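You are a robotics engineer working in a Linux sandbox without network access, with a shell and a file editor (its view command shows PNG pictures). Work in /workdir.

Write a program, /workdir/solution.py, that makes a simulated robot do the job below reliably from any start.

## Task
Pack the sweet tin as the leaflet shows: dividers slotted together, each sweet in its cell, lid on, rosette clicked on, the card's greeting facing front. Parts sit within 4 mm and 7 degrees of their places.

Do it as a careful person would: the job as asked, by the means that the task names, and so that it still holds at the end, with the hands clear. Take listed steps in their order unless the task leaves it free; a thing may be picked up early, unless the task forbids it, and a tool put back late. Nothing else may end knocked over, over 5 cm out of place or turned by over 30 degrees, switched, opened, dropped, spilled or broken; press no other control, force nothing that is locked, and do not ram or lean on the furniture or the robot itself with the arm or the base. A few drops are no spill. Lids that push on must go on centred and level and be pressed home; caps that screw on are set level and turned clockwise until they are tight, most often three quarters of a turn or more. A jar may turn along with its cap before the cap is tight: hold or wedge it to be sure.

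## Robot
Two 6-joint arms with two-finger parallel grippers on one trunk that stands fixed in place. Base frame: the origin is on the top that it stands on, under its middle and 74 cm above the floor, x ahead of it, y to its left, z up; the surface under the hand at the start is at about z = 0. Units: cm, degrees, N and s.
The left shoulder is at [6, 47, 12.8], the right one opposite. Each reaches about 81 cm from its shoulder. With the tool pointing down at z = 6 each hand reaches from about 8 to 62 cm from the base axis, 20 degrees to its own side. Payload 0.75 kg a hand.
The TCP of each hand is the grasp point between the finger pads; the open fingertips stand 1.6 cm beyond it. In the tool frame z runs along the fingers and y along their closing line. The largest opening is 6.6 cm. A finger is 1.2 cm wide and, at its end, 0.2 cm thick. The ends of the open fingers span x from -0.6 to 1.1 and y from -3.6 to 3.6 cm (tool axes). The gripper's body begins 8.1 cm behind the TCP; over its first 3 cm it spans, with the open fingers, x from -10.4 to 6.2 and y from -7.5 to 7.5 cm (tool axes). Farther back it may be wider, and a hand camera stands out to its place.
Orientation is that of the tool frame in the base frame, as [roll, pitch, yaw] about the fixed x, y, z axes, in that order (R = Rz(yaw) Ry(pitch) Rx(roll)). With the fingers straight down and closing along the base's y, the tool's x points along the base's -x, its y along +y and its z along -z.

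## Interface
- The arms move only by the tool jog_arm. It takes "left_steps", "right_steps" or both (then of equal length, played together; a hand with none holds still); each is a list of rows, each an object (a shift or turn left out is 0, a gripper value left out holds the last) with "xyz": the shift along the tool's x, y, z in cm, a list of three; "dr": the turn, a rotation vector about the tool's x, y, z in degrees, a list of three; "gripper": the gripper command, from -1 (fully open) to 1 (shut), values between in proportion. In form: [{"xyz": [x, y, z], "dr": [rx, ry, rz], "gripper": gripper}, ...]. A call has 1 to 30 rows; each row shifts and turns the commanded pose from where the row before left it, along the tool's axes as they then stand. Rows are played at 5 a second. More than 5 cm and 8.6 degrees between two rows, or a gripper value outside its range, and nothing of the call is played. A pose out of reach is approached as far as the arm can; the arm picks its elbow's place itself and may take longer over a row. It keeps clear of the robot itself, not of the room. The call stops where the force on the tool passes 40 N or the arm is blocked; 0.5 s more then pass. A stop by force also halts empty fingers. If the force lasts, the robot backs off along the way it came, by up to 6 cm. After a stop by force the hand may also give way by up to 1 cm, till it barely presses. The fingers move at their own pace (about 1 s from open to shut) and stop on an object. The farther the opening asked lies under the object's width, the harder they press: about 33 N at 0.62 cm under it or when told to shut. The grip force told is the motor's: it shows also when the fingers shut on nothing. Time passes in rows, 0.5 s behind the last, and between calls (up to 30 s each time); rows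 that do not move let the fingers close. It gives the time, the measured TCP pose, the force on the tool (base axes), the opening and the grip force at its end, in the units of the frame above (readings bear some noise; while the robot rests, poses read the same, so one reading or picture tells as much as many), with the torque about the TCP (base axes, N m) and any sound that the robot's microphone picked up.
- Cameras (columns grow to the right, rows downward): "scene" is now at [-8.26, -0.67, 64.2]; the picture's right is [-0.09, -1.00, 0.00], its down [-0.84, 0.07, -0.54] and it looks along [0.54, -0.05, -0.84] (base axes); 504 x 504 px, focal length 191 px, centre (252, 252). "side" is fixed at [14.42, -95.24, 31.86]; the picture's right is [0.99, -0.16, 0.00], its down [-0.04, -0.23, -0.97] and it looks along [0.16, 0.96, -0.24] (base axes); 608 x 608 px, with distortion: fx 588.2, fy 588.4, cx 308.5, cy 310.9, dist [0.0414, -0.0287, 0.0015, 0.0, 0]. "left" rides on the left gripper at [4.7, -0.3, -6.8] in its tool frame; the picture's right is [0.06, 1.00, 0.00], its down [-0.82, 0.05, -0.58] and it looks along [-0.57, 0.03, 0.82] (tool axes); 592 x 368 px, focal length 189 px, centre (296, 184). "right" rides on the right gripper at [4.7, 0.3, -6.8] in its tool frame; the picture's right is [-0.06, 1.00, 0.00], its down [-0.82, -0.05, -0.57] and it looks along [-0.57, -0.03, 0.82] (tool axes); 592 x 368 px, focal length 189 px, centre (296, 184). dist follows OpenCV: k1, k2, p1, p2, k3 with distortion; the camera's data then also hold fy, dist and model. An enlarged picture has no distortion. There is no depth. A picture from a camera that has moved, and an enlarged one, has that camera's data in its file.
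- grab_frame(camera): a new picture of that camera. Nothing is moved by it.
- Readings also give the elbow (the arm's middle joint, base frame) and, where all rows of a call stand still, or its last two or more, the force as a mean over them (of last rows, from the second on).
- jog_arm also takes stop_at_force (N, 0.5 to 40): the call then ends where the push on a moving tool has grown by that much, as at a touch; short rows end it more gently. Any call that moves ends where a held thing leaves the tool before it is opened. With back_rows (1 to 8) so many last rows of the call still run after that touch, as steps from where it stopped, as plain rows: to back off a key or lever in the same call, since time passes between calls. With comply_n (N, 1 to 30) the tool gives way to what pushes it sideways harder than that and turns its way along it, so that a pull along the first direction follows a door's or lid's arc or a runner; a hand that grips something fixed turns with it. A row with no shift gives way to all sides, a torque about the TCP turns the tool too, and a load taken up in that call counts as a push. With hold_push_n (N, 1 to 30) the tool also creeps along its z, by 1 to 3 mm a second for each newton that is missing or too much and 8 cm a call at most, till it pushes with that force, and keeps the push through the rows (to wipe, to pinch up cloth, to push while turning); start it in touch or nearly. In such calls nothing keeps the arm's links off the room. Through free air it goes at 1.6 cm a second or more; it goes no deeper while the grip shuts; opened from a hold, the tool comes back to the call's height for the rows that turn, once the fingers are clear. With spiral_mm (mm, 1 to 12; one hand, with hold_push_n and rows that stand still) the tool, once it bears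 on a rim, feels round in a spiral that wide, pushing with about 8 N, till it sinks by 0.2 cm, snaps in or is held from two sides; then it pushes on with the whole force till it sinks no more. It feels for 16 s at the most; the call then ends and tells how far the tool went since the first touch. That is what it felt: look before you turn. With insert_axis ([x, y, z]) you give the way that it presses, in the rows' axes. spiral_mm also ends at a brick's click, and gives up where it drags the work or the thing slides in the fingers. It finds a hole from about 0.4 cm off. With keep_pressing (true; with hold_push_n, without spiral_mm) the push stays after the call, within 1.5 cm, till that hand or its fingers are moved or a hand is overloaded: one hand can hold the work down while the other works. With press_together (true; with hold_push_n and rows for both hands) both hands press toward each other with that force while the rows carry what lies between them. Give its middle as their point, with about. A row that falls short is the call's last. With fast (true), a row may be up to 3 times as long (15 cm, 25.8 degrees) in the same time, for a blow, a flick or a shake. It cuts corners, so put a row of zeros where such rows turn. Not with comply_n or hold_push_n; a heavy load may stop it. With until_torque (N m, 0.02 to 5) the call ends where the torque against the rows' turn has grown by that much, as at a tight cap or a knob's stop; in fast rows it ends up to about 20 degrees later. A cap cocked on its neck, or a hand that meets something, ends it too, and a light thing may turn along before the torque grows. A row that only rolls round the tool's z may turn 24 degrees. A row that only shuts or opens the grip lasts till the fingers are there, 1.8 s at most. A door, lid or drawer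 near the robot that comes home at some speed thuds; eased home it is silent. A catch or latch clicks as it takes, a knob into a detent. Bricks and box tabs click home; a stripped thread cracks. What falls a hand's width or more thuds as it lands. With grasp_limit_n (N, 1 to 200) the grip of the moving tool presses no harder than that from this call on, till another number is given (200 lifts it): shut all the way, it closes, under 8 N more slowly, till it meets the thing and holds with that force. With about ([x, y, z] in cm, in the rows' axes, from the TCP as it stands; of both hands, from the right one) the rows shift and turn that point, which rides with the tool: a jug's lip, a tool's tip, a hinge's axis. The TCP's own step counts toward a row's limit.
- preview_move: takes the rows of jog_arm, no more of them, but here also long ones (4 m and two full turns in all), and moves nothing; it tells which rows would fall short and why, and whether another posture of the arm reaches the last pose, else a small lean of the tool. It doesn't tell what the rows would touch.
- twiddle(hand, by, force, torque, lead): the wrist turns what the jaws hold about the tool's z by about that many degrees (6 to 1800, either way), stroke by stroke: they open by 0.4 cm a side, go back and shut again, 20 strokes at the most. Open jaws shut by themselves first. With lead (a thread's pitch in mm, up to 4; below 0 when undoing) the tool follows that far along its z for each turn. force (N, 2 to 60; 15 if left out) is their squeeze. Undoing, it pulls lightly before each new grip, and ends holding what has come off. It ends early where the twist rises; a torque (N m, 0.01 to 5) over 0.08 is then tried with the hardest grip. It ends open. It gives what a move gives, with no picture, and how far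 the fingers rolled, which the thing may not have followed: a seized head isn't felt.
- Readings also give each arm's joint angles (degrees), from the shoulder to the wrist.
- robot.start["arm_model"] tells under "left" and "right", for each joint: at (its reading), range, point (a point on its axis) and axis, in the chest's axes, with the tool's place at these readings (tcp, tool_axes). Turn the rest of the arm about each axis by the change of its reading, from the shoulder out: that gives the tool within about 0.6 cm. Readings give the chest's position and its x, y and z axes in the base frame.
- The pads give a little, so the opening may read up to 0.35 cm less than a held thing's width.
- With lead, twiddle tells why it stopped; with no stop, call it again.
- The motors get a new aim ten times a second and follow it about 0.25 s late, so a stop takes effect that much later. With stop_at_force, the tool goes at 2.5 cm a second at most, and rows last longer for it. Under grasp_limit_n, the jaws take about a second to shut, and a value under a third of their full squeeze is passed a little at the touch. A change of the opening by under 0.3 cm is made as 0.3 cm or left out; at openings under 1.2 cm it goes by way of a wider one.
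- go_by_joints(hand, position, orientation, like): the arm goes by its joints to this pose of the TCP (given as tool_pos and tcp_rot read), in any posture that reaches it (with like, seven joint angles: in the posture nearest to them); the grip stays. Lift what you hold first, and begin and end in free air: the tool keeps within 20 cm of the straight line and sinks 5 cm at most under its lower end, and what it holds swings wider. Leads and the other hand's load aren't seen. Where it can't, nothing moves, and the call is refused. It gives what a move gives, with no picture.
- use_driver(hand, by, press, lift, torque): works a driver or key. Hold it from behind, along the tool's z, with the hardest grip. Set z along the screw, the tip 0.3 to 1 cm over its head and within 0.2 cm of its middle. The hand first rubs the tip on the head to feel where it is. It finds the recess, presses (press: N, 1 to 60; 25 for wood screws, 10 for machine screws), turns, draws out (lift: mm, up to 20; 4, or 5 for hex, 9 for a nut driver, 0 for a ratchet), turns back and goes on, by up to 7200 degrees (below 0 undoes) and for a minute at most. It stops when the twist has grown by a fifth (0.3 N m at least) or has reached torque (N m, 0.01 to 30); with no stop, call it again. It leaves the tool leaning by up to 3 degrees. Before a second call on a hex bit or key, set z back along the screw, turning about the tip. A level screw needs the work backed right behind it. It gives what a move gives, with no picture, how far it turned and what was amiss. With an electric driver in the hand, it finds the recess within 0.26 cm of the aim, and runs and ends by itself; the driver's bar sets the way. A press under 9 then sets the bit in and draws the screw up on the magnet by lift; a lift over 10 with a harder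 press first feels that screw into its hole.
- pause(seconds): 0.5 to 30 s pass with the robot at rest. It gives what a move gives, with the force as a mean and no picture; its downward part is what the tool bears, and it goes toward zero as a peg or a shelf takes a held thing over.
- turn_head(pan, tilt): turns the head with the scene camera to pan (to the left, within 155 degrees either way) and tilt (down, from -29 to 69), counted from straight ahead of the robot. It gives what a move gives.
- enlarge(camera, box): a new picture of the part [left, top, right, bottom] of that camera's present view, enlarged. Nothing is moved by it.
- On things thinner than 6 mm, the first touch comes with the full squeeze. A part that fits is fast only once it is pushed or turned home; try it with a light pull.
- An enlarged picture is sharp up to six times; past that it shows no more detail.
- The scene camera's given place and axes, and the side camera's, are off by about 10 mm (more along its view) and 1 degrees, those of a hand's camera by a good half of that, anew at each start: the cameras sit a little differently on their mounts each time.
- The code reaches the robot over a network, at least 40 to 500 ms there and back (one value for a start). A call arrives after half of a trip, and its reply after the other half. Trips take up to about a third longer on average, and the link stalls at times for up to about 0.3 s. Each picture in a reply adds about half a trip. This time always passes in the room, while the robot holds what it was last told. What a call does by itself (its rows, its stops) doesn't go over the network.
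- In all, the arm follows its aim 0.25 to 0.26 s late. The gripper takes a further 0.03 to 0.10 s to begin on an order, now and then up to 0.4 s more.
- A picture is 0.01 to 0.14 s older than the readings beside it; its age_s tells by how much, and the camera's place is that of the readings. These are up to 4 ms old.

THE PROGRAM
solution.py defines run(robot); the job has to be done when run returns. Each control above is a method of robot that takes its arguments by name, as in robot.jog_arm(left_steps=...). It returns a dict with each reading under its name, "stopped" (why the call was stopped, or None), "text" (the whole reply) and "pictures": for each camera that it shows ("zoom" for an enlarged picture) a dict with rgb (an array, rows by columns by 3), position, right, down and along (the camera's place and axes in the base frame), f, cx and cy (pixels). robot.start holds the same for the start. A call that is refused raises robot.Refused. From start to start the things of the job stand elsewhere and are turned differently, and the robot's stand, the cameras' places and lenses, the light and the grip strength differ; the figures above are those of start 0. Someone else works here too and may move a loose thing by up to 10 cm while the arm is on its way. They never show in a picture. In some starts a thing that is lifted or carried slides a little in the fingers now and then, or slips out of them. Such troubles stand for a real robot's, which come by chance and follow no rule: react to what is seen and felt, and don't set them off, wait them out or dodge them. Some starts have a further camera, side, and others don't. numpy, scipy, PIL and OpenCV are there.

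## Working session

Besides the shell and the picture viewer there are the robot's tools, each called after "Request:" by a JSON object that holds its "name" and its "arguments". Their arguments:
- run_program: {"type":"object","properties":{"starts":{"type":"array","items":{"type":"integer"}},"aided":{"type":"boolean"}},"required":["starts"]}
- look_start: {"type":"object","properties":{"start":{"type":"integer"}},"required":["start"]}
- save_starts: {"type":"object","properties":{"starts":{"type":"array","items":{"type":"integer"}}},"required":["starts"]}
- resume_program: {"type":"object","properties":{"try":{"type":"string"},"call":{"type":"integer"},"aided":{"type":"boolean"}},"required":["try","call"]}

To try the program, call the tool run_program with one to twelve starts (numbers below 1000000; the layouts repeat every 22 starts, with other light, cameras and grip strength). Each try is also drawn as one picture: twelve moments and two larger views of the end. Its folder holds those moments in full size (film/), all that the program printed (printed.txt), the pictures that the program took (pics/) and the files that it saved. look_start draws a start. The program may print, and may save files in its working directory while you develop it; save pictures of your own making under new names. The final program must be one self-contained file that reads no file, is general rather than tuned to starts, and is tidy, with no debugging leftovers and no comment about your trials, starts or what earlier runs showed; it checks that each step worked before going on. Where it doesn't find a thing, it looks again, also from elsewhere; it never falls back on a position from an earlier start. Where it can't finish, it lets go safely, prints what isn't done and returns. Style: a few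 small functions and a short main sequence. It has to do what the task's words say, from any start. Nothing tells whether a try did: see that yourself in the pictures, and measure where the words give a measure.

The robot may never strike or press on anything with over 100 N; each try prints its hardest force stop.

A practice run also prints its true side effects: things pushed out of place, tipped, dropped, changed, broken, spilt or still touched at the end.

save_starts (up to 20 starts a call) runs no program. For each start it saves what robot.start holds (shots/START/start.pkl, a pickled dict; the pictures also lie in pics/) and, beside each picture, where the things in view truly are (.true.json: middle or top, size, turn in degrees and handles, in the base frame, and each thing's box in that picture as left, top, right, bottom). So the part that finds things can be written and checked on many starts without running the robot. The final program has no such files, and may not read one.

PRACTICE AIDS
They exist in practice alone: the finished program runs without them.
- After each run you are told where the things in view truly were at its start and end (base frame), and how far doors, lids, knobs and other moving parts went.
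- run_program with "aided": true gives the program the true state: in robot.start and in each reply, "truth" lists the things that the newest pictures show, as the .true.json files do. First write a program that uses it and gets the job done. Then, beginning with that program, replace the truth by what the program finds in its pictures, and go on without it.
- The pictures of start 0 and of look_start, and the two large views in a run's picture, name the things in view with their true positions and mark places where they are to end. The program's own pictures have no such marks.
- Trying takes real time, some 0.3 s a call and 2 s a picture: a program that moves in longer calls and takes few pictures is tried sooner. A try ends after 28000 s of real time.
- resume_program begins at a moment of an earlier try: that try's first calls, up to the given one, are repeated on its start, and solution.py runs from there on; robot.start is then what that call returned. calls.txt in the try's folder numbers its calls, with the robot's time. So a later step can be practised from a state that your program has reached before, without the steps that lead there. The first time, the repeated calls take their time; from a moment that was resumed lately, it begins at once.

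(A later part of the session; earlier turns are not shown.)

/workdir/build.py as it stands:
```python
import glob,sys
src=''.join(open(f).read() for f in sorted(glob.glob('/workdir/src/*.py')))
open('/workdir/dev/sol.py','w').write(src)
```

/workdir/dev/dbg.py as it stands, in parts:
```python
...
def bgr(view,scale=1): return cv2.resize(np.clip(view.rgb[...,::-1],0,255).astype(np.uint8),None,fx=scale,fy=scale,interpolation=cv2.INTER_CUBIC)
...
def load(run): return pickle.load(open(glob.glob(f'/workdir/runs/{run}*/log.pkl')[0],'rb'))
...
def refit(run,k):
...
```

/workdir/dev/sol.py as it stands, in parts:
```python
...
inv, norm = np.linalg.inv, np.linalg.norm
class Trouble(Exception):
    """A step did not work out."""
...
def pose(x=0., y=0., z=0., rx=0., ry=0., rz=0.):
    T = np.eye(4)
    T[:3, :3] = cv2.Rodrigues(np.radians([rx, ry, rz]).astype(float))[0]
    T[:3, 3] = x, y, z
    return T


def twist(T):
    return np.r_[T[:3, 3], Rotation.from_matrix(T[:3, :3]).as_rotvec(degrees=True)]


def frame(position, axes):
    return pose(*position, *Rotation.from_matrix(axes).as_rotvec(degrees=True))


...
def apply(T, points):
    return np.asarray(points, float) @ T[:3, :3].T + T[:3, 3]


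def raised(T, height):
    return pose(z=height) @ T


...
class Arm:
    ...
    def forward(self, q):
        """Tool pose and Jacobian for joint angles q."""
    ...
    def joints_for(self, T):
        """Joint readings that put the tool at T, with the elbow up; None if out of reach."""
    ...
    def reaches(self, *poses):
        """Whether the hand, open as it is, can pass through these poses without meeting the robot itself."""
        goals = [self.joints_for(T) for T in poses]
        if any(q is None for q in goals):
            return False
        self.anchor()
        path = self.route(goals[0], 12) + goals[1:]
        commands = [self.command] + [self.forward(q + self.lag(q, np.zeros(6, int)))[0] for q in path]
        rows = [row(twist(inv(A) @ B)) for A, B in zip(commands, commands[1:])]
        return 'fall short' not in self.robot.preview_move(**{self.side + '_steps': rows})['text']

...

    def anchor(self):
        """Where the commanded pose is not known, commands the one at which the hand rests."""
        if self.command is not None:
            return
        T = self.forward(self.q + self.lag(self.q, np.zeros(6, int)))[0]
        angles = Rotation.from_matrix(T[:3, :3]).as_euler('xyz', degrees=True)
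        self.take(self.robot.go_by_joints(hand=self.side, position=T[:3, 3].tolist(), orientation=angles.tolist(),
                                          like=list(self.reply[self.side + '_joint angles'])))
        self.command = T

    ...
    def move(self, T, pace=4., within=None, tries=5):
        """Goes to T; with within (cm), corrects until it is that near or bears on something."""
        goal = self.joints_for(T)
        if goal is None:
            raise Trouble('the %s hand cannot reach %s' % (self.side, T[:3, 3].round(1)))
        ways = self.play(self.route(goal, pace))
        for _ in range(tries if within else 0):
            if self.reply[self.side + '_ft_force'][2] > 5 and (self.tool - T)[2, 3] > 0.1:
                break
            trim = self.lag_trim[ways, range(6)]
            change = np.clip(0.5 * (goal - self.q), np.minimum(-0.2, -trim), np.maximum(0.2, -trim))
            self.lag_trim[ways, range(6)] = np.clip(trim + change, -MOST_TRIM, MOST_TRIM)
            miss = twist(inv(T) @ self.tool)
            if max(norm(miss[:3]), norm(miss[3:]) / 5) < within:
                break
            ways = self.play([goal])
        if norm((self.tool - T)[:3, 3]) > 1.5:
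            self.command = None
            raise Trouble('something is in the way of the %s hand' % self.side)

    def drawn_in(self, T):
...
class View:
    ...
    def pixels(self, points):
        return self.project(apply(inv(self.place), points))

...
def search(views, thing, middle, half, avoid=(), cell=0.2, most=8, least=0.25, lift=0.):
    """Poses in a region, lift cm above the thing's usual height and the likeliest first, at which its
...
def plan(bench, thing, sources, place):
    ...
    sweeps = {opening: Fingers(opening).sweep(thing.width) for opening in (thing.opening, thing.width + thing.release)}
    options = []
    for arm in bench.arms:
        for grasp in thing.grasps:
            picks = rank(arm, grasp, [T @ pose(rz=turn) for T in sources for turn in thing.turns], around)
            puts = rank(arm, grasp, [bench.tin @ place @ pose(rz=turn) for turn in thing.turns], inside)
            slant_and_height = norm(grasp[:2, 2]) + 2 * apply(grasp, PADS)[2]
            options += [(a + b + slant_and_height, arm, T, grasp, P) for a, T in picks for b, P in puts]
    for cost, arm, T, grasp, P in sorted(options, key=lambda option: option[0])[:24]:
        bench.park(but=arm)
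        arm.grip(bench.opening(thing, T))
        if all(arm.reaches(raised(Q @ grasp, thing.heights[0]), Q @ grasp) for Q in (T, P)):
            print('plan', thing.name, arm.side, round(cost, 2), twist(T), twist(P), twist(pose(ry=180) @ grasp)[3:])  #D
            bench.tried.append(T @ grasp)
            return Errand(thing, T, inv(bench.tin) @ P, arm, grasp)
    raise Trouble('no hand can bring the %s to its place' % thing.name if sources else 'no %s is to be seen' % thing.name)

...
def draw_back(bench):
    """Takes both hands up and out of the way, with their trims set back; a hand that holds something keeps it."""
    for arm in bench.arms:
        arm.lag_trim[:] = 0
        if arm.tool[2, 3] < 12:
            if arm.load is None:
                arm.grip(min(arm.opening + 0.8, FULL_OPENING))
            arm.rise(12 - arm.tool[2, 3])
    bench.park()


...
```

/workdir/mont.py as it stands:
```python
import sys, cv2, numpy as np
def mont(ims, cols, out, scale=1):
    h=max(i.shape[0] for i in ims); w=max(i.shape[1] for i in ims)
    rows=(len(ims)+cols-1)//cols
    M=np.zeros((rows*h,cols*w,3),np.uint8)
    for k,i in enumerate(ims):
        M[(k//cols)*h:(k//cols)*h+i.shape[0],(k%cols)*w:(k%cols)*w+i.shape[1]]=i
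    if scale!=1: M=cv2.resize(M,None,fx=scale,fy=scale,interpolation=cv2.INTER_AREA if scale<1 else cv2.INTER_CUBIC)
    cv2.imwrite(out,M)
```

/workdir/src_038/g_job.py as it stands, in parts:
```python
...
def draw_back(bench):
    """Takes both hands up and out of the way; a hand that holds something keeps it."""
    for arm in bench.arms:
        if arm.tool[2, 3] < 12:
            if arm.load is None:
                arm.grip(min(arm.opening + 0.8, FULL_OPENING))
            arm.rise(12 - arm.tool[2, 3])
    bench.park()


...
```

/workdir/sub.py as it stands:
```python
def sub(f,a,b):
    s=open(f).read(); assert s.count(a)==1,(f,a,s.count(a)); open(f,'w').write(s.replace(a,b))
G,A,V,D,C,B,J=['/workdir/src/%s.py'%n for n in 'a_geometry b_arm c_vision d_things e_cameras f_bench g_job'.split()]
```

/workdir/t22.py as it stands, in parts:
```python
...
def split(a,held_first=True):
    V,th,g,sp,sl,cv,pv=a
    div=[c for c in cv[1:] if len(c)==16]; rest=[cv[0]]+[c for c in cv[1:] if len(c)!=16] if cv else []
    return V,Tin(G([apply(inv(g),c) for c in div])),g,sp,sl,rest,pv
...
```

```bash
cd /workdir && cat > drift.py <<'E'
import sys; sys.path.insert(0,'/workdir/dev')
from dbg import *
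def series(log,s):
    cmd=None
    for i,(k,a,r,_) in enumerate(log):
        if not isinstance(r,dict): continue
        if k=='go_by_joints' and a['hand']==s: cmd=frame(a['position'],Rotation.from_euler('xyz',a['orientation'],degrees=True).as_matrix())
        elif k=='jog_arm' and s+'_steps' in a:
            if r['stopped'] or 'hold_push_n' in a or 'out of reach' in r['text']: cmd=None
            if cmd is not None:
                for w in a[s+'_steps']: cmd=cmd@pose(*w.get('xyz',[0,0,0]),*w.get('dr',[0,0,0]))
        else: continue
        if cmd is not None:
            T=frame(r[s+'_tool_pos'],Rotation.from_euler('xyz',r[s+'_tcp_rot'],degrees=True).as_matrix())
            yield i,k,T,cmd,r,a
if __name__=='__main__':
    log=load(sys.argv[1])
    for i,k,T,cmd,r,a in series(log,sys.argv[2]):
        if int(sys.argv[3])<=i<int(sys.argv[4]): print(i,k[:2],len(a.get(sys.argv[2]+'_steps',[])),T[:3,3],(T-cmd)[:3,3],twist(T@inv(cmd))[3:],r[sys.argv[2]+'_ft_force'],r[sys.argv[2]+'_joint angles'][1:4:2])
E
python drift.py 049_start118 left 545 625; python drift.py 049_start118 left 710 735
```

```text
545 jo 5 [24.25 -9.18  8.01] [-0.19  0.3  -2.16] [2.14 0.59 0.13] [0.4, -0.1, -1.7] [38.3, 63.2]
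546 jo 5 [24.48 -9.11  8.23] [ 0.02  0.38 -1.99] [2.17 0.6  0.24] [0.2, 3.1, -3.3] [38.2, 63.1]
547 jo 5 [24.24 -9.23  8.21] [-0.17  0.28 -2.  ] [2.   0.65 0.01] [0.6, -5.1, 0.8] [38.1, 63.2]
550 jo 12 [24.13 -9.22  4.78] [-0.27  0.42 -2.06] [2.03 0.67 0.02] [0.2, -2.2, -0.1] [40.0, 66.5]
551 jo 5 [24.22 -9.16  4.77] [-0.21  0.48 -2.08] [2.16 0.71 0.04] [2.0, -3.9, 0.1] [40.1, 66.5]
554 jo 6 [24.28 -9.23  3.91] [-0.2   0.45 -2.05] [2.15 0.51 0.05] [-1.5, -1.6, -1.1] [40.7, 67.1]
555 jo 2 [24.28 -9.23  3.91] [-0.2   0.45 -2.05] [2.09 0.58 0.01] [0.5, -4.0, 0.9] [40.7, 67.1]
556 jo 10 [24.23 -9.07  7.91] [-0.25  0.49 -2.05] [1.86 0.63 0.18] [-0.7, 1.5, -1.1] [37.8, 64.4]
559 jo 2 [24.26 -9.1   8.14] [-0.22  0.46 -1.82] [1.93 0.57 0.22] [-2.1, 7.8, -2.4] [37.8, 64.0]
562 jo 5 [24.27 -9.02  8.81] [-0.15  0.37 -2.17] [1.87 0.56 0.21] [1.7, -7.1, 1.0] [37.2, 63.8]
563 jo 30 [12.04 34.1   8.49] [-0.03  0.19 -0.28] [ 0.53  0.27 -0.47] [1.5, -6.8, 0.5] [-40.0, 151.9]
564 jo 2 [11.96 34.13  8.48] [-0.11  0.27 -0.19] [ 0.02  0.15 -0.17] [2.3, -1.6, 0.0] [-40.0, 151.9]
567 jo 7 [12.29 34.34  5.5 ] [-0.03  0.28 -0.33] [0.75 0.23 0.01] [1.4, -1.1, 1.0] [-35.5, 156.0]
568 jo 5 [12.1  34.48  5.38] [-0.18  0.39 -0.41] [ 0.86  0.4  -0.01] [1.3, -0.3, -1.9] [-35.5, 156.3]
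571 jo 10 [12.06 34.42  4.1 ] [-0.24  0.39  0.17] [0.63 0.29 0.07] [-1.3, 1.7, -1.2] [-33.2, 158.0]
572 jo 5 [12.12 34.39  4.09] [-0.17  0.32  0.24] [0.49 0.22 0.12] [1.8, -4.4, -2.3] [-33.2, 158.0]
573 jo 5 [12.08 34.36  4.09] [-0.2   0.25  0.3 ] [0.36 0.04 0.15] [2.3, -2.6, -4.2] [-33.2, 158.0]
574 jo 5 [12.05 34.39  4.14] [-0.23  0.22  0.42] [0.16 0.17 0.24] [-1.1, -1.5, -5.9] [-33.6, 158.0]
575 jo 5 [12.09 34.36  4.16] [-0.19  0.15  0.49] [ 0.08  0.04 -0.21] [1.1, -0.6, -5.9] [-33.6, 158.0]
576 jo 5 [12.13 34.25  4.3 ] [-0.15  0.01  0.68] [-0.47 -0.41 -0.18] [1.7, -2.6, -4.7] [-34.1, 158.0]
579 jo 2 [12.14 34.19  4.37] [-0.14 -0.05  0.75] [-0.64 -0.51 -0.28] [0.2, -1.3, -3.0] [-34.3, 158.0]
580 jo 18 [12.17 34.01 13.3 ] [-0.14  0.01  1.  ] [-1.35 -0.73 -0.44] [-0.8, -0.4, 1.6] [-45.7, 145.1]
581 jo 12 [26.42 39.32 23.16] [-0.28  0.15  0.78] [-1.17  0.17 -0.14] [0.6, 1.1, -1.2] [-29.0, 116.7]
592 jo 2 [26.5  39.29 23.22] [-0.2   0.12  0.84] [-1.27 -0.11 -0.24] [2.3, -0.6, 1.9] [-29.1, 116.7]
595 jo 11 [12.29 33.8   9.34] [ 0.11 -0.12  0.91] [-1.02 -0.47  0.03] [0.3, -0.7, -1.6] [-31.7, 145.8]
598 jo 8 [12.25 33.92  6.39] [-0.09 -0.07  0.88] [-0.92 -0.47 -0.3 ] [-0.6, 1.8, -2.1] [-28.1, 150.0]
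599 jo 5 [12.19 33.91  6.23] [-0.15 -0.13  0.79] [-0.72 -0.23 -0.26] [0.0, -2.0, -2.2] [-27.6, 150.0]
600 jo 5 [12.19 34.06  6.03] [-0.15 -0.03  0.66] [-0.45 -0.29 -0.33] [3.1, -3.2, -3.6] [-27.3, 150.3]
601 jo 5 [12.17 34.2   5.98] [-0.18  0.06  0.68] [-0.46 -0.08 -0.25] [0.5, -2.2, -4.3] [-27.4, 150.5]
602 jo 5 [12.14 34.23  5.97] [-0.2   0.04  0.73] [-0.43 -0.12 -0.17] [0.7, -0.3, -4.2] [-27.4, 150.5]
603 jo 5 [12.15 34.34  5.83] [-0.16  0.08  0.66] [-0.3  -0.34 -0.17] [-0.1, 0.7, -4.3] [-27.1, 150.7]
606 jo 11 [12.22 34.35  4.01] [-0.11  0.06  0.72] [-0.32 -0.32 -0.14] [0.0, 1.6, -3.8] [-24.0, 152.8]
607 jo 5 [12.15 34.42  3.94] [-0.15  0.1   0.67] [-0.42 -0.08 -0.38] [1.2, 0.9, -5.2] [-23.9, 153.0]
608 jo 5 [12.05 34.48  3.93] [-0.26  0.16  0.66] [-0.05 -0.28 -0.4 ] [1.2, -0.3, -5.8] [-23.9, 153.0]
609 jo 5 [12.09 34.48  3.93] [-0.22  0.16  0.66] [-0.27 -0.13 -0.2 ] [1.5, -0.7, -3.8] [-24.1, 153.1]
610 jo 5 [12.13 34.38  3.93] [-0.19  0.05  0.66] [-0.45 -0.22 -0.29] [1.5, -0.5, -4.1] [-24.1, 153.0]
611 jo 5 [12.06 34.52  3.85] [-0.26  0.19  0.58] [-0.23 -0.2  -0.39] [0.9, -0.5, -5.7] [-24.0, 153.2]
614 jo 2 [12.08 34.41  3.97] [-0.24  0.08  0.7 ] [-0.36 -0.16 -0.37] [0.6, 1.5, -0.1] [-24.2, 153.0]
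615 jo 10 [12.3  34.09  7.09] [ 0.08 -0.31  1.16] [-1.57 -0.68 -0.27] [0.6, -0.2, 2.9] [-30.2, 149.6]
616 jo 8 [12.49 33.82 12.07] [ 0.03 -0.25  1.16] [-1.69 -0.85 -0.19] [1.2, 0.2, 3.7] [-36.6, 142.9]
617 jo 26 [19.77  0.9  11.56] [-0.39 -0.15  0.52] [ 0.18 -0.17 -0.45] [2.3, -8.9, 1.2] [30.3, 67.8]
620 jo 10 [19.92  1.15  9.89] [-0.19  0.08  0.34] [ 0.57 -0.18 -0.21] [-0.8, 4.7, -4.3] [31.2, 69.7]
621 jo 5 [19.67  1.06  9.91] [-0.4   0.01  0.36] [ 0.59 -0.13 -0.3 ] [-1.6, 5.4, -3.6] [31.3, 69.4]
622 jo 5 [19.93  1.09  9.82] [-0.16  0.03  0.27] [0.67 0.04 0.  ] [-0.5, 3.5, -4.0] [31.5, 69.3]
623 jo 5 [19.66  1.04  9.76] [-0.38 -0.    0.21] [ 0.75 -0.04 -0.25] [1.4, 0.1, -2.5] [31.5, 69.4]
624 jo 5 [19.69  1.18  9.65] [-0.38  0.13  0.1 ] [ 0.96  0.15 -0.36] [-0.1, -0.3, -2.4] [31.5, 69.7]
710 jo 5 [19.7   1.37  9.41] [-0.26  0.18  0.04] [ 1.18  0.1  -0.22] [0.2, 2.0, -3.7] [31.6, 70.0]
711 jo 5 [19.78  1.27  9.4 ] [-0.18  0.08  0.03] [ 0.9  -0.06 -0.28] [0.4, -0.3, -3.5] [31.6, 70.0]
712 jo 5 [19.66  1.29  9.54] [-0.3   0.1   0.17] [ 1.04 -0.05 -0.29] [-1.3, 2.5, -4.1] [31.6, 69.8]
713 jo 5 [19.67  1.27  9.58] [-0.3   0.08  0.21] [ 1.04  0.07 -0.41] [-0.8, 4.2, -4.0] [31.6, 69.7]
714 jo 7 [19.49  1.14 13.48] [-0.24  0.05  0.6 ] [ 0.14 -0.09 -0.19] [0.7, -3.7, 0.2] [29.3, 65.9]
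715 go 0 [19.5   1.05 13.48] [-0.03  0.03 -1.33] [1.46 0.45 0.01] [0.2, -2.5, -0.1] [29.3, 65.9]
716 jo 27 [28.55 35.04 11.88] [-0.17  0.15 -0.55] [ 0.57  0.92 -0.07] [2.8, -0.3, -0.9] [-16.8, 129.1]
727 jo 8 [28.61 35.03 14.01] [-0.12  0.07 -0.47] [0.53 0.95 0.01] [-1.2, 0.3, -1.8] [-18.4, 126.2]
728 jo 27 [19.79  1.05 10.48] [-0.14  0.16 -1.21] [ 1.62  0.34 -0.13] [-1.3, 2.4, -0.4] [31.0, 68.8]
731 jo 8 [19.72  1.    8.81] [-0.12  0.15 -1.42] [ 1.62  0.53 -0.01] [0.2, -0.4, -1.7] [32.3, 69.9]
732 jo 5 [19.74  1.24  8.65] [-0.12  0.37 -1.6 ] [ 2.03  0.69 -0.04] [0.4, -0.3, -1.6] [32.3, 70.3]
733 jo 5 [19.75  1.1   8.83] [-0.11  0.26 -1.49] [ 1.91  0.64 -0.13] [-1.1, 2.2, -1.2] [32.3, 70.0]
```

```bash
cd /workdir && python - <<'E'
from drift import *
st=pickle.load(open('shots/0/start.pkl','rb')); print(st['arm_model']['left']['range'],st['arm_model']['right']['range'])
class R: start=st
a=Arm(R,'left')
for e in (20,25,30,150,152,154,156,158):
    T=a.forward(np.array([60,-30,e,0,55,0.]))[0]; print(e,norm(apply(T,[0,0,-20])-a.shoulder).round(2),end='; ')
print()
for d in sorted(glob.glob('runs/04[789]_*')):
    log=pickle.load(open(d+'/log.pkl','rb')); out=[]
    for s in ('left','right'):
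        Q=np.array([r[s+'_joint angles'] for k,_,r,_ in log if k=='jog_arm' and isinstance(r,dict)])
        out.append(' '.join('%d..%d'%(Q[:,j].min(),Q[:,j].max()) for j in (0,1,3,4,5,6)))
    print(d[5:],' | '.join(out))
E
```

```text
[[-175.0, 175.0], [-104.0, 70.0], [0.0, 0.0], [2.0, 178.0], [-175.0, 175.0], [-105.0, 126.0], [-175.0, 175.0]] [[-175.0, 175.0], [-104.0, 70.0], [0.0, 0.0], [2.0, 178.0], [-175.0, 175.0], [-105.0, 126.0], [-175.0, 175.0]]
20 60.39; 25 60.13; 30 59.76; 150 21.34; 152 20.35; 154 19.35; 156 18.35; 158 17.34; 
047_start107 17..85 -29..45 52..133 -19..17 46..104 -148..124 | 6..85 -32..36 66..146 -13..18 34..95 -106..120
047_start108 18..97 -53..42 56..161 -16..20 42..100 -145..126 | 11..84 -40..39 63..154 -18..14 45..94 -82..127
047_start109 10..85 -38..41 57..156 -21..16 46..103 -147..122 | 0..81 -31..39 60..143 -14..17 45..90 -87..122
047_start110 18..83 -30..45 47..150 -19..17 45..97 -149..122 | 11..78 -40..38 64..153 -14..17 45..91 -89..120
047_start111 19..92 -36..44 52..154 -22..14 38..92 -145..127 | 9..84 -43..36 66..154 -13..19 43..100 -89..120
047_start112 17..86 -32..43 50..137 -17..17 44..102 -146..125 | 6..84 -34..42 53..146 -12..20 44..93 -81..150
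047_start113 11..86 -29..37 64..119 -14..14 61..89 -93..117 | 19..76 -28..30 64..135 -13..13 58..96 -91..121
047_start114 10..83 -33..44 52..153 -21..15 45..105 -149..121 | 18..78 -28..42 56..143 -16..15 46..97 -91..120
048_start113 12..85 -40..42 56..157 -23..16 47..100 -154..116 | 19..87 -28..49 34..134 -28..14 46..96 -98..121
048_start115 15..83 -39..44 52..156 -16..21 48..96 -150..122 | 6..81 -30..37 66..146 -10..21 45..93 -90..119
048_start116 10..84 -30..41 56..150 -20..17 45..102 -149..119 | 18..83 -28..44 52..143 -15..15 41..100 -90..121
048_start117 14..85 -33..41 56..143 -14..23 45..90 -147..123 | 11..84 -39..39 62..153 -18..13 47..92 -87..122
048_start118 11..88 -44..44 48..158 -24..21 37..89 -144..125 | 17..77 -31..39 59..131 -8..19 48..94 -87..122
048_start119 12..83 -42..42 53..158 -13..24 46..92 -148..123 | 6..81 -40..36 66..153 -9..23 45..93 -95..114
048_start120 19..83 -40..44 51..157 -16..20 41..93 -148..123 | 9..81 -40..38 66..153 -14..18 47..90 -97..113
048_start121 16..85 -32..43 53..151 -15..20 43..98 -150..121 | 6..84 -31..35 69..148 -12..20 41..92 -86..122
049_start118 11..86 -45..45 50..158 -19..19 36..97 -143..125 | 17..78 -31..39 58..143 -12..19 46..94 -87..123
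049_start122 12..88 -32..42 54..150 -21..16 35..95 -143..127 | 18..84 -29..46 46..143 -14..17 45..106 -89..121
049_start123 -14..85 -32..41 55..152 -20..19 45..93 -149..117 | 0..83 -29..52 34..144 -15..15 39..91 -89..154
049_start124 13..84 -28..37 64..119 -15..16 57..95 -87..123 | 0..85 -32..24 83..128 -10..21 47..92 -87..138
049_start125 16..85 -30..42 53..137 -15..21 47..95 -149..123 | 0..83 -31..36 67..146 -11..20 44..94 -92..117
049_start126 9..83 -39..43 53..155 -16..22 38..105 -146..123 | 19..85 -28..46 48..144 -18..13 43..94 -88..122
049_start127 19..88 -33..44 52..152 -22..13 40..92 -149..123 | 11..84 -40..37 64..154 -17..14 44..95 -88..121
049_start128 8..84 -37..43 55..155 -18..60 17..102 -148..118 | 19..98 -28..46 46..142 -48..19 43..99 -111..133
```

```bash
cd /workdir && python - <<'E'
from drift import *
seen=set()
for d in sorted(glob.glob('runs/0[34]*')):
    if not os.path.exists(d+'/log.pkl'): continue
    try: log=pickle.load(open(d+'/log.pkl','rb'))
    except Exception: continue
    out=[]
    for i,(k,a,r,_) in enumerate(log):
        if k=='jog_arm' and isinstance(r,dict) and r['stopped'] and 'left the tool' in r['stopped']:
            s='left' if 'left_steps' in a else 'right'
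            j=i-1
            while j>0 and not (log[j][0]=='jog_arm' and log[j][1].get(s+'_steps',[{}])[0].get('gripper')==1): j-=1
            n=sum(log[m][0]=='jog_arm' for m in range(j+1,i+1))
            out.append('%d:%s/%d(%.1fs)'%(n,r['stopped'].split()[3],len(a[s+'_steps']),r['time']-log[j][2]['time']))
    if out: print(d[5:],*out)
E
```

```text
034_start0 12:12/16(34.1s)
034_start18 1:3/7(1.8s)
035_start25 5:6/12(17.4s)
035_start40 2:7/7(5.3s) 1:7/8(2.3s)
036_start0 2:6/7(4.4s) 3:12/18(8.1s)
036_start1 2:7/7(4.7s) 2:6/7(5.0s)
036_start25 2:6/7(4.8s)
036_start40 2:6/7(4.7s) 1:4/8(2.7s)
037_start46 2:6/7(4.5s) 2:7/7(4.8s)
038_start48 1:4/11(2.4s) 1:4/11(2.1s) 1:4/8(2.1s)
038_start53 3:12/16(8.7s)
038_start69 1:4/11(2.1s)
039_start71 3:7/27(7.4s)
040_start71 3:7/30(6.4s)
040_start79 3:7/26(7.2s)
041_start97 1:8/9(2.7s) 3:30/30(12.0s) 3:16/29(8.5s)
044_start100 3:17/27(8.7s)
044_start104 1:4/11(1.8s) 12:4/7(28.2s) 2:15/24(7.3s) 2:10/18(6.7s)
044_start105 1:5/11(2.0s)
047_start107 4:13/19(15.1s)
047_start108 1:9/10(3.5s) 1:7/8(2.3s)
047_start112 1:8/8(2.7s) 3:18/30(9.9s) 5:7/8(19.1s)
048_start117 3:12/27(8.4s)
048_start118 10:12/12(25.1s)
049_start123 2:7/7(4.7s) 3:19/27(9.6s)
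049_start124 3:29/30(11.2s)
049_start126 1:7/8(2.2s)
049_start127 1:8/8(2.9s)
049_start128 1:8/8(2.3s) 3:19/30(10.5s) 2:6/8(4.7s) 3:24/29(11.5s)
```

```bash
cd /workdir && python - <<'E'
from sub import *
sub(A,"""        if norm((self.tool - T)[:3, 3]) > 1.5:
            self.command = None
            raise Trouble('something is in the way of the %s hand' % self.side)
""","""        short = norm((self.tool - T)[:3, 3])
        if short > (0.45 if within else 1.5):
            print('short', short.round(2))  #D
            self.forget()
        if short > 1.5:
            raise Trouble('something is in the way of the %s hand' % self.side)
""")
sub(A,"""    def anchor(self):
""","""    def forget(self):
        \"\"\"Drops the reckoned command and the trims: both go astray where the hand is held back.\"\"\"
        self.command, self.lag_trim = None, np.zeros((3, 6))

    def anchor(self):
""")
sub(A,"""        goals = [self.joints_for(T) for T in poses]
""","""        goals = [self.joints_for(T) for T in (*poses, raised(poses[-1], -0.5))]
""")
sub(J,"""        arm.lag_trim[:] = 0
""","""        arm.forget()
""")
sub(J,"with their trims set back; ","")
sub(J,"Takes both hands up and out of the way, a hand","Takes both hands up and out of the way; a hand")
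sub(B,"key=lambda option: option[0])[:24]","key=lambda option: option[0])[:60]")
E
python build.py; cat src/c_vision.py | sed -n 1,175p
```

```text
# ---------------------------------------------------------------- seeing

class View:
    """A picture, the place of its camera, and the first row in which the robot may hide things."""

    def __init__(self, picture, place, gains=1.):
        self.rgb, self.f, self.place = (picture['rgb'] * gains).astype(np.float32, order='C'), picture['f'], place
        self.centre = np.array([picture['cx'], picture['cy']]) - 0.5
        self.size, self.gains, self.robot_row = np.array(self.rgb.shape[1::-1]), gains, 0

    def project(self, points):
        """Pixels of points given in the camera's frame."""
        return self.centre + self.f * points[..., :2] / np.maximum(points[..., 2:], 0.3)

    def pixels(self, points):
        return self.project(apply(inv(self.place), points))

    def takes_in(self, point):
        return (abs(self.pixels(point) - self.size / 2) < self.size / 2).all()

    def colours(self, pixels):
        return sample(self.rgb, pixels)


def sample(image, pixels):
    return cv2.remap(image, pixels.astype(np.float32), None, cv2.INTER_LINEAR)


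def read_place(picture):
    return frame(picture['position'], np.transpose([picture['right'], picture['down'], picture['along']]))


def box(xs, ys, zs):
    return np.array([[x, y, z] for x in xs for y in ys for z in zs], float)


def rings(*radii_and_heights, count=28):
    turn = np.linspace(0, 2 * np.pi, count, endpoint=False)
    return np.vstack([np.c_[r * np.cos(turn), r * np.sin(turn), 0 * turn + z] for r, z in radii_and_heights])


def bodies(things):
    """The convex bodies, in the room, of things at their poses."""
    return [apply(T, part) for thing, T in things for part in thing.parts(np.zeros(3))]


def in_front(points, near=0.8):
    """The corners of a convex body, cut off just before the lens."""
    ahead = points[:, 2] > near
    a, b = points[ahead][:, None], points[~ahead][None]
    cuts = a + (b - a) * (near - a[..., 2:]) / (b[..., 2:] - a[..., 2:])
    return np.vstack([points[ahead], cuts.reshape(-1, 3)])


def outline(view, parts, T, covers=()):
    """Points (in the thing's frame) along the silhouette of convex parts at T, their outward normals,
    and the number of the straight edge of each. What lies over covers (convex bodies) is left out."""
    to_camera = inv(view.place) @ T
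    bodies = [apply(to_camera, p) for p in parts] + [apply(inv(view.place), c) for c in covers]
    hulls, points, normals, edges = [], [np.zeros((0, 3))], [np.zeros((0, 2))], [np.zeros(0, int)]
    for k, corners in enumerate(map(in_front, bodies)):
        if len(corners) < 3:
            continue
        corners = corners[cv2.convexHull(view.project(corners).astype(np.float32), returnPoints=False)[:, 0]]
        start = view.project(corners)
        side = np.roll(start, -1, 0) - start
        length = norm(side, axis=1) + 1e-9
        normal = side[:, ::-1] * [1, -1] / length[:, None]
        hulls.append((k, normal, (start * normal).sum(1)))
        if k < len(parts):
            run = np.r_[0, np.cumsum(length)]
            at = np.arange(1.5, run[-1], 3)
            e = np.searchsorted(run, at) - 1
            a, b, t = corners[e], np.roll(corners, -1, 0)[e], ((at - run[e]) / length[e])[:, None]
            wa, wb = (1 - t) / a[:, 2:], t / b[:, 2:]
            points.append((a * wa + b * wb) / (wa + wb))
            normals.append(normal[e])
            edges.append(1000 * k + e)
    points, normals, edges = np.vstack(points), np.vstack(normals), np.concatenate(edges)
    pixels = view.project(points)
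    free = ((pixels > 4) & (pixels < view.size - 5)).all(1)
    for k, normal, level in hulls:
        free[free] = (edges[free] // 1000 == k) | (((pixels + normals)[free] @ normal.T - level).max(1) > 1)
    return apply(inv(to_camera), points[free]), normals[free], edges[free]


def robot_black(rgb, level=58):
    return (rgb.max(-1) < level) & (np.ptp(rgb, axis=-1) < 11)


def find_edges(view, pixels, normals, thing, reach):
    """How far along each normal the thing ends (NaN if not within reach), and if the robot hides it."""
    steps = np.arange(-reach - 3.5, reach + 3.6, 0.5)
    rgb = view.colours(pixels[:, None] + normals[:, None] * steps[:, None])
    fall, rows = thing.ends(rgb[:, :-6], rgb[:, 6:]), np.arange(len(pixels))
    merit = np.minimum(fall, 0.6 * fall.max(1, keepdims=True)) * (1.5 - abs(steps[3:-3]) / (reach + 2))
    at = np.argmax(merit + 0.05 * fall, 1) + 3
    for _ in range(2):
        at = np.clip(at, 4, len(steps) - 5)
        window = rgb[rows[:, None], at[:, None] + np.arange(-4, 5)]
        contrast = window[:, :1] - window[:, -1:]
        share = ((window - window[:, -1:]) * contrast).sum(2) / ((contrast ** 2).sum(2) + 1e-6)
        offset = steps[at] - 2.25 + 0.5 * np.clip(share, 0, 1).sum(1)
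        at = np.round(2 * (offset - steps[0])).astype(int)
    found, hidden = fall.max(1) > 0, np.zeros(len(pixels), bool)
    if not isinstance(thing, Fingers):
        hidden = np.where(found, robot_black(window[:, -1]), robot_black(rgb[:, len(steps) // 2], 100))
        hidden &= pixels[:, 1] + found * offset * normals[:, 1] > view.robot_row
    return np.where(found & ~hidden, offset, np.nan), hidden


class Trace:
    """A thing's silhouette at T in one picture, and where edges are found up to slack cm from it.

    The points of a long straight edge err alike, so they share the weight of a few; weights have one
    column for the edges that tell the thing's x and one for its y."""

    def __init__(self, view, thing, T, covers, slack):
        eye = (inv(T) @ view.place)[:3, 3]
        points, normals, edges = outline(view, thing.parts(eye), T, covers)
        used = thing.shows(points, eye)
        points, normals, edges = points[used], normals[used], edges[used]
        reach = np.clip(round(max(slack, thing.roughness) * view.f / norm(eye)), 2, 80)
        pixels, offset, hidden = view.pixels(apply(T, points)), np.zeros(0), np.zeros(0, bool)
        if used.any():
            offset, hidden = find_edges(view, pixels, normals, thing, reach)
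        moves = [abs(((view.pixels(apply(T, points + step)) - pixels) * normals).sum(1)) for step in np.eye(3)[:2] / 10]
        weights = np.eye(2)[np.argmax(moves, 0)] / np.hypot(1, np.bincount(edges, ~hidden)[edges] / 10)[:, None]
        found = np.isfinite(offset)
        self.view, self.scale, self.seen, self.weight = view, reach / 2, (~hidden).sum(), weights[~hidden].sum(0)
        self.points, self.normals, self.weights = points[found], normals[found], weights[found]
        self.levels = ((pixels * normals).sum(1) + offset)[found]

    def misses(self, T):
        return ((self.view.pixels(apply(T, self.points)) * self.normals).sum(1) - self.levels) / self.scale


class Fit:
    """The pose near guess at which a thing's silhouette lies best on the pictures.

    spread is the doubt about the guess (cm and degrees, in the thing's frame), slack how far (cm)
    edges are looked for at first; quality is the share of the silhouette in sight that was found,
    and shares are the same for the edges that tell its x and for those that tell its y."""

    def __init__(self, views, thing, guess, spread, slack=1., covers=(), pivot=(0, 0, 0)):
        x, spread, members = np.zeros(6), np.maximum(spread, 1e-3) * 3., (thing, *thing.fittings)
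        self.pose, self.quality, self.shares, self.seen, self.doubt = guess, 0., np.zeros(2), 0, spread

        def moved(x):
            return guess @ pose(*pivot) @ pose(*x) @ inv(pose(*pivot))

        def misses(x):
            T = moved(x)
            return np.concatenate([trace.misses(T) for trace in traces])

        for share in (1, 1, 0.7, 0.4, 0.2, 0.1, 0, 0):
            traces = []
            for member in members:
                rest = [*covers, *bodies((other, self.pose) for other in members if other is not member)]
                traces += [Trace(view, member, self.pose, rest, share * slack) for view in views]
            weights, self.seen = np.concatenate([t.weights for t in traces]), sum(t.seen for t in traces)
            if len(weights) < 8:
                return
            x, information = least_squares(misses, x, spread, 1., weights.sum(1))
            self.pose = moved(x)
        self.traces = traces  #D
        found, in_sight = weights[abs(misses(x)) < 1.3].sum(0), sum(t.weight for t in traces)
        self.quality, self.shares = found.sum() / in_sight.sum() / thing.plainness, found / (in_sight + 2)
        self.doubt = np.sqrt(np.diag(inv(information + np.diag(1 / spread ** 2))))


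def label_share(views, thing, T):
    """How much of the thing's label shows its ink with the thing at T; NaN if no view faces it."""
```

```bash
cd /workdir && cat > sw.py <<'E'
import sys,re; sys.path.insert(0,'/workdir/dev')
from dbg import *
def cases(pat):
    for d in sorted(glob.glob('runs/'+pat)):
        if not os.path.exists(d+'/fits'): continue
        last=None
        for l in open(d+'/printed.txt'):
            m=re.match(r'  #(\d+) (long|short) divider',l)
            if m: last=int(m[1]),l
            if l.startswith('stage 0') and last: yield d[5:],last[0],last[1]; last=None
            if l.startswith(('stage','down','took')): last=None
if __name__=='__main__':
    C=list(cases('04[789]*')); print(len(C))
    W=sorted(C,key=lambda c:float(re.search(r' w(\S+)',c[2])[1]))
    print([re.search(r'q\S+ w\S+',c[2])[0] for c in W[::20]])
    ims=[]
    for run,k,l in W[:8]+W[100::20]:
        V,th,g,sp,sl,cv,pv=refit(run,k)
        v=V[2] if len(V)>2 else V[0]
        far=apply(g,[th.extent[0]/2,0,2.3]); 
        im=bgr(v); p=v.pixels(far); cv2.circle(im,tuple(np.round(p+[25,0]).astype(int).tolist()),4,(0,0,255),-1)
        ims.append(im[:,200:400])
    mont(ims,8,'v/a.png')
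E
python sw.py
```

```text
319
['q0.66 w0.00', 'q0.76 w0.45', 'q0.94 w0.53', 'q0.86 w0.64', 'q0.97 w0.73', 'q0.91 w0.79', 'q0.94 w0.82', 'q0.99 w0.84', 'q1.00 w0.84', 'q0.96 w0.86', 'q0.98 w0.86', 'q0.99 w0.87', 'q1.00 w0.87', 'q0.99 w0.88', 'q0.92 w0.88', 'q0.99 w0.89']
```

View /workdir/v/a.png

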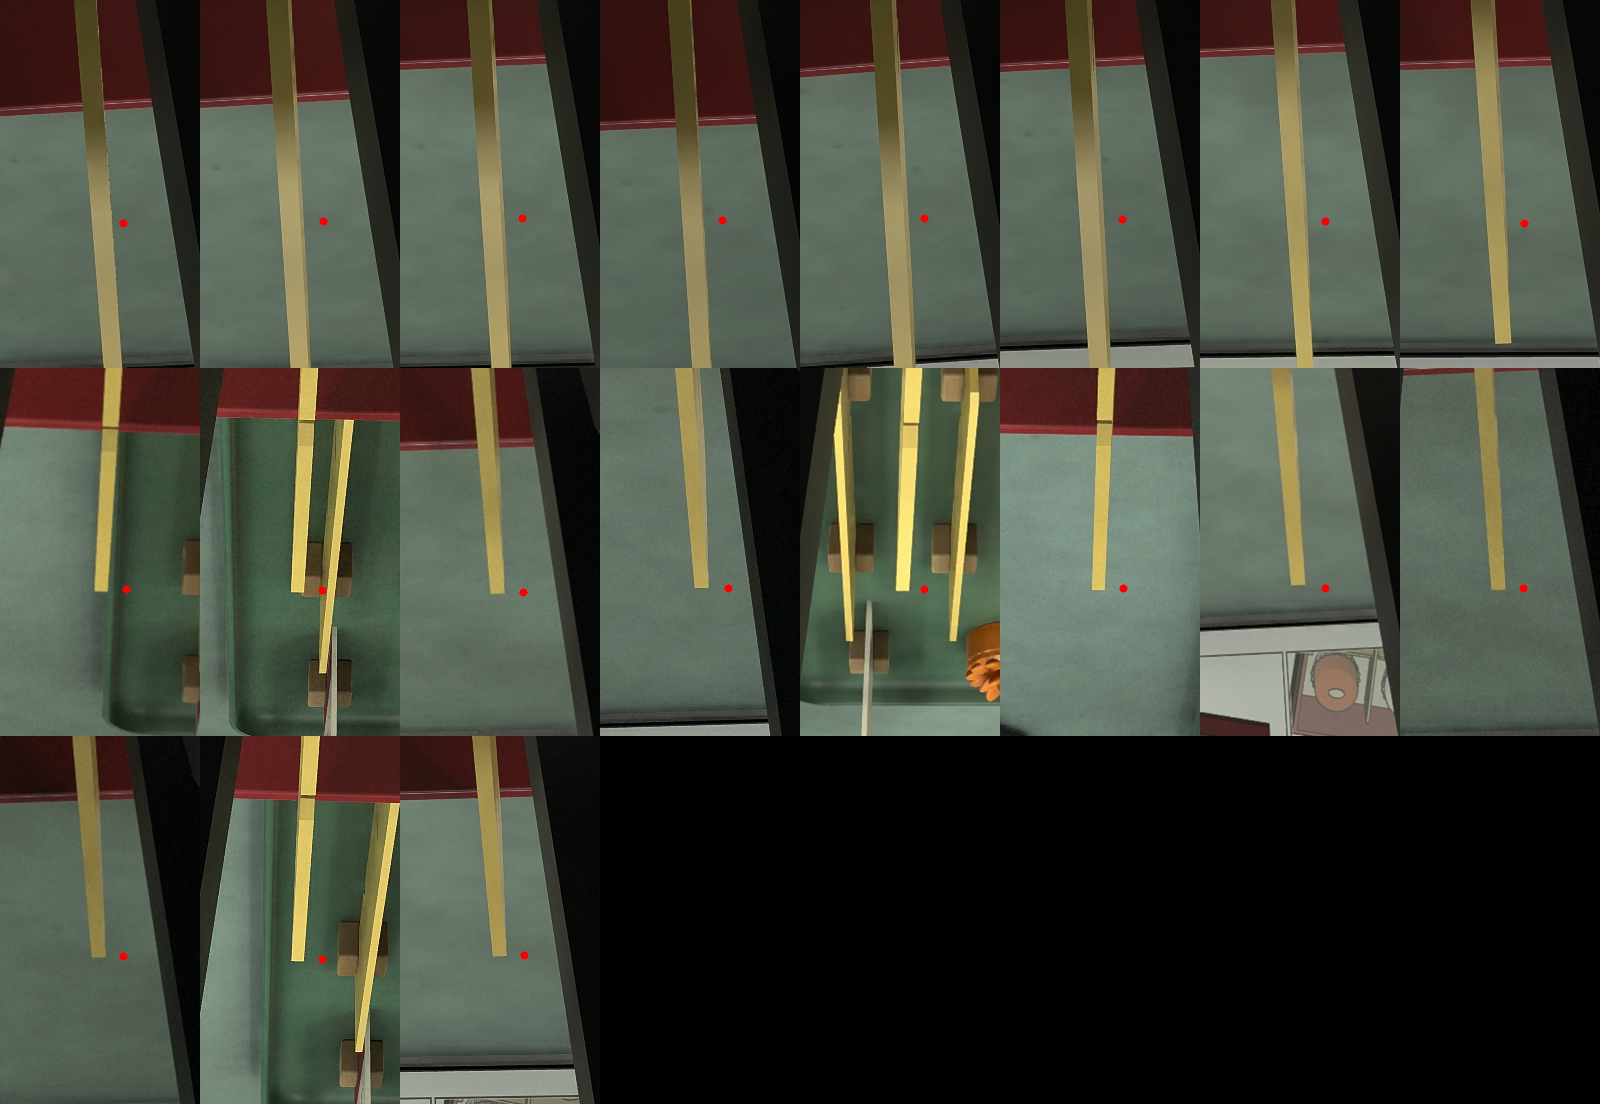

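```bash
cd /workdir && python - <<'E'
from sw import *
C=list(cases('04[0-9]*')); print(len(C))
W=sorted(C,key=lambda c:float(re.search(r' w(\S+)',c[2])[1]))
for c in W[:22]: print(c[0],c[2].strip()[:90])
E
awk '/^STATE s3 /,/^STATE s4 /' runs/049_start128/printed.txt | grep -v '^  #.* tin \|scene' | cut -c1-130 | head -70
```

```text
482
049_start128 #105 short divider q0.66 w0.00 n559 d [ 0.97  0.02  0.04 -0.49 -0.75  0.32]
049_start128 #127 short divider q0.73 w0.00 n544 d [ 0.24 -0.01  0.01 -0.39 -0.31 -0.23]
049_start128 #129 short divider q0.71 w0.00 n537 d [ 0.13 -0.    0.01 -0.11 -0.17  0.  ]
049_start128 #132 short divider q0.72 w0.00 n545 d [ 0.01 -0.02  0.   -0.35 -0.28 -0.03]
049_start128 #134 short divider q0.66 w0.00 n534 d [0.03 0.03 0.01 0.28 0.01 0.12]
049_start128 #136 short divider q0.63 w0.00 n540 d [ 0.07  0.01  0.01  0.19 -0.01 -0.01]
049_start128 #192 short divider q0.83 w0.00 n554 d [ 0.88 -0.01  0.02 -0.33 -0.46 -0.11]
049_start128 #194 short divider q0.80 w0.00 n557 d [-0.06  0.    0.02  0.05 -0.21 -0.01]
040_start84 #36 long divider q0.89 w0.34 n548 d [-0.73  0.03  0.13 -0.49 -0.77 -0.04]
040_start79 #36 long divider q0.80 w0.35 n437 d [-0.18  0.01  0.03 -0.16 -0.27 -0.2 ]
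047_start112 #102 short divider q0.72 w0.35 n457 d [-0.07 -0.02 -0.03  0.2   0.55  0.13]
041_start89 #40 long divider q0.86 w0.36 n408 d [-0.19  0.01 -0.06  0.07  0.43  0.06]
040_start91 #38 long divider q0.79 w0.37 n421 d [-0.01  0.   -0.01 -0.03  0.12  0.  ]
041_start89 #36 long divider q0.86 w0.38 n405 d [ 0.03  0.    0.03 -0.18 -0.1  -0.02]
047_start112 #52 long divider q0.67 w0.40 n463 d [-0.03 -0.   -0.11  0.08  0.86 -0.02]
047_start112 #107 short divider q0.78 w0.40 n448 d [-0.01  0.   -0.05 -0.03  0.69  0.01]
048_start115 #48 long divider q0.86 w0.40 n431 d [-0.07 -0.    0.01 -0.06 -0.07 -0.01]
040_start91 #36 long divider q0.81 w0.41 n420 d [-0.06  0.04 -0.02  0.04  0.16  0.41]
047_start109 #68 short divider q0.84 w0.41 n421 d [-0.07 -0.02 -0.09  0.17  1.32  0.01]
049_start125 #36 long divider q0.93 w0.41 n400 d [-0.    0.03  0.   -0.01 -0.06  0.09]
049_start125 #46 long divider q0.95 w0.41 n392 d [ 0.02  0.04  0.02  0.04 -0.19  0.09]
044_start106 #38 long divider q0.85 w0.42 n419 d [-0.04 -0.    0.   -0.03 -0.06 -0.01]
STATE s3 call 298 time 466.2
plan short divider right 4.24 [ 27.25 -23.11   0.58   0.     0.    89.14] [19.81 -4.98  0.6   0.    0.    0.63] [ 0. -0.  0.]
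  #96 short divider q0.94 w0.86 n516 d [-0.15 -0.05 -0.07  0.    0.   -0.01]
  #97 short divider q0.90 w0.73 n559 d [-0.09 -0.04  0.08  0.    0.    0.  ]
  #98 short divider q0.83 w0.73 n551 d [-0.43  0.03  0.12 -0.    0.   -0.  ]
took short divider 0.07 [-0.4  -0.05  0.13 -0.11  0.31  0.16]
  #100 short divider q0.99 w0.70 n536 d [ 0.08  0.   -0.01 -0.02  0.05 -0.08]
stage 0 miss [-0.02 -0.03  1.63 -0.84  0.09 -0.12] held [ 3.24  0.   -2.85 -0.02 -0.26 -0.08]
  #102 short divider q1.00 w0.73 n536 d [ 0.01  0.   -0.   -0.    0.01  0.  ]
stage 0 miss [ 0.03  0.06 -0.08  0.05 -0.11  0.12] held [ 3.25  0.   -2.86 -0.03 -0.24 -0.08]
stage 1 miss [-0.07 -0.08 -0.13  0.05 -0.14 -0.2 ] held [ 3.25  0.   -2.86 -0.03 -0.24 -0.08]
down [-0.11  0.03  1.47  0.12 -0.02 -0.28] [-0.2, -1.3, -0.8]
down [-0.08  0.26  1.25  1.02 -0.26 -0.24] [-2.0, -4.6, 15.7]
  #105 short divider q0.66 w0.00 n559 d [ 0.97  0.02  0.04 -0.49 -0.75  0.32]
stage 0 miss [ 0.94  0.08 -0.68  0.03 -0.7  -0.17] held [ 4.22  0.02 -2.81 -0.51 -1.    0.24]
  #107 short divider q0.79 w0.49 n560 d [-0.17  0.01  0.01 -0.   -0.62  0.13]
stage 0 miss [ 0.16  0.08 -0.04  0.25 -0.8  -0.26] held [ 4.04  0.03 -2.81 -0.52 -1.62  0.37]
  #109 short divider q0.81 w0.59 n562 d [ 0.01 -0.01  0.01 -0.01 -0.67 -0.02]
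stage 0 miss [ 0.13  0.    0.07 -0.08 -0.67 -0.26] held [ 4.05  0.03 -2.8  -0.52 -2.29  0.36]
stage 1 miss [ 0.05 -0.03  0.05  0.38 -0.41  0.28] held [ 4.05  0.03 -2.8  -0.52 -2.29  0.36]
down [-0.    0.12  2.13  0.65 -0.07 -0.05] [1.0, 0.4, 4.4]
  #112 short divider q0.88 w0.56 n562 d [ 0.01 -0.04  0.02 -0.76 -0.7  -0.07]
stage 0 miss [ 0.    0.43  0.19  0.71 -1.14 -0.03] held [ 4.07 -0.01 -2.78 -1.28 -3.    0.28]
  #114 short divider q0.88 w0.55 n561 d [ 0.01 -0.    0.02 -0.15 -0.48  0.01]
stage 0 miss [ 0.01 -0.04 -0.08 -0.35 -0.26  0.1 ] held [ 4.07 -0.01 -2.76 -1.43 -3.48  0.29]
stage 1 miss [-0.05 -0.04 -0.04 -0.2   0.36 -0.19] held [ 4.07 -0.01 -2.76 -1.43 -3.48  0.29]
down [ 0.02  0.13  1.6   0.19 -0.26  0.36] [1.5, 3.0, 0.0]
down [ 0.02  0.19  0.69  0.36 -0.23  0.22] [0.4, 1.1, 11.5]
  #117 short divider q0.50 w0.00 n513 d [ -0.26   0.09   2.07   0.   -12.54  -0.02]
inspect short divider 0.5 [0.   0.55] [ -0.26   0.09   2.07   0.   -12.54  -0.02]
plan short divider right 4.33 [ 19.14  -5.45   2.67   0.07 -12.54   0.6 ] [19.4  -5.53  0.6   0.    0.    0.62] [ 0. -0.  0.]
took short divider 0.07 [ 0.05  0.16 -0.01  0.47  0.34 -0.23]
  #122 short divider q0.98 w0.73 n518 d [-0.56  0.01 -0.04 -0.11  0.43 -0.08]
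stage 0 miss [-0.55 -0.09  1.54 -0.17  0.15 -0.09] held [ 3.05  0.01 -3.04 -0.11  0.09 -0.08]
  #124 short divider q0.99 w0.73 n535 d [ 0.11 -0.    0.   -0.03 -0.05  0.02]
stage 0 miss [ 0.02 -0.05  0.04 -0.18 -0.06 -0.2 ] held [ 3.16  0.01 -3.04 -0.14  0.04 -0.06]
stage 1 miss [ 0.11  0.02  0.05  0.05  0.05 -0.04] held [ 3.16  0.01 -3.04 -0.14  0.04 -0.06]
down [ 0.05  0.21  1.95  0.52 -0.23 -0.01] [-0.5, -3.4, 1.4]
down [-0.    0.35  1.32  1.12 -0.29  0.19] [-0.6, 0.1, 19.0]
  #127 short divider q0.73 w0.00 n544 d [ 0.24 -0.01  0.01 -0.39 -0.31 -0.23]
stage 0 miss [ 0.31 -0.08 -0.7   1.13 -1.06  0.14] held [ 3.4  -0.01 -3.03 -0.53 -0.26 -0.29]
  #129 short divider q0.71 w0.00 n537 d [ 0.13 -0.    0.01 -0.11 -0.17  0.  ]
stage 0 miss [ 0.14  0.02  0.06  0.04 -0.   -0.09] held [ 3.53 -0.01 -3.01 -0.64 -0.43 -0.29]
stage 1 miss [-0.   -0.02 -0.05 -0.25  0.14  0.03] held [ 3.53 -0.01 -3.01 -0.64 -0.43 -0.29]
down [-0.06 -0.09  1.5  -0.27  0.14  0.02] [-0.8, -2.0, -0.9]
down [-0.06 -0.02  1.05  0.3   0.01 -0.17] [-2.8, -6.5, 14.8]
  #132 short divider q0.72 w0.00 n545 d [ 0.01 -0.02  0.   -0.35 -0.28 -0.03]
stage 0 miss [-0.29  0.48 -0.81 -1.69  0.28 -0.38] held [ 3.54 -0.03 -3.01 -0.99 -0.71 -0.31]
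  #134 short divider q0.66 w0.00 n534 d [0.03 0.03 0.01 0.28 0.01 0.12]
stage 0 miss [ 0.11  0.24  0.02  1.27  0.86 -1.05] held [ 3.57 -0.   -3.   -0.72 -0.7  -0.19]
  #136 short divider q0.63 w0.00 n540 d [ 0.07  0.01  0.01  0.19 -0.01 -0.01]
stage 0 miss [ 0.02  0.27  0.04  0.52 -0.21 -0.11] held [ 3.64  0.   -2.99 -0.52 -0.71 -0.2 ]
  #138 short divider q0.80 w0.60 n519 d [ 0.59 -0.    0.02 -0.1  -0.46  0.05]
stage 0 miss [ 0.72  0.17 -0.01 -0.02 -0.22 -0.43] held [ 4.24  0.   -2.96 -0.62 -1.17 -0.15]
  #140 short divider q0.77 w0.50 n524 d [ 0.01  0.01  0.02  0.06 -0.39  0.06]
stage 0 miss [ 0.08  0.23  0.04  0.32 -0.6   0.62] held [ 4.25  0.01 -2.94 -0.56 -1.56 -0.09]
  #142 short divider q0.79 w0.55 n522 d [ 0.   -0.    0.02  0.01 -0.35 -0.05]
stage 0 miss [ 0.03  0.12  0.05 -0.1  -0.26 -0.25] held [ 4.25  0.   -2.91 -0.55 -1.91 -0.13]
stage 1 miss [ 0.08  0.12 -0.15 -0.37 -0.52 -0.71] held [ 4.25  0.   -2.91 -0.55 -1.91 -0.13]
stage 1 miss [ 0.08 -0.   -0.03  0.12 -0.32 -0.11] held [ 4.25  0.   -2.91 -0.55 -1.91 -0.13]
down [ 0.05 -0.02  1.57  0.01 -0.13  0.  ] [1.7, 1.6, -1.5]
down [ 0.08  0.14  0.97  0.71 -0.19  0.08] [-1.0, -1.3, 10.8]
TROUBLE the short divider does not go in
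tin [ 19.02  -1.06   0.     0.     0.   -87.98] berth [ 20.   0.   0.   0.   0. -90.]
  #147 short divider q0.75 w0.55 n521 d [ 0.01 -0.05  0.04 -0.11 -0.54 -0.36]
stage 0 miss [ 0.11 -0.08  1.64 -0.32 -0.49 -0.25] held [ 4.26 -0.05 -2.88 -0.65 -2.46 -0.49]
  #149 short divider q0.84 w0.51 n527 d [ 0.01  0.03  0.02 -0.03 -0.42  0.23]
stage 0 miss [ 0.01  0.01  0.04 -0.04 -0.23  0.31] held [ 4.27 -0.02 -2.85 -0.68 -2.88 -0.25]
stage 1 miss [ 0.06  0.03  0.02  0.05 -0.16 -0.25] held [ 4.27 -0.02 -2.85 -0.68 -2.88 -0.25]
down [ 0.06  0.16  1.98  0.46 -0.06  0.08] [0.0, -1.2, 3.5]
```

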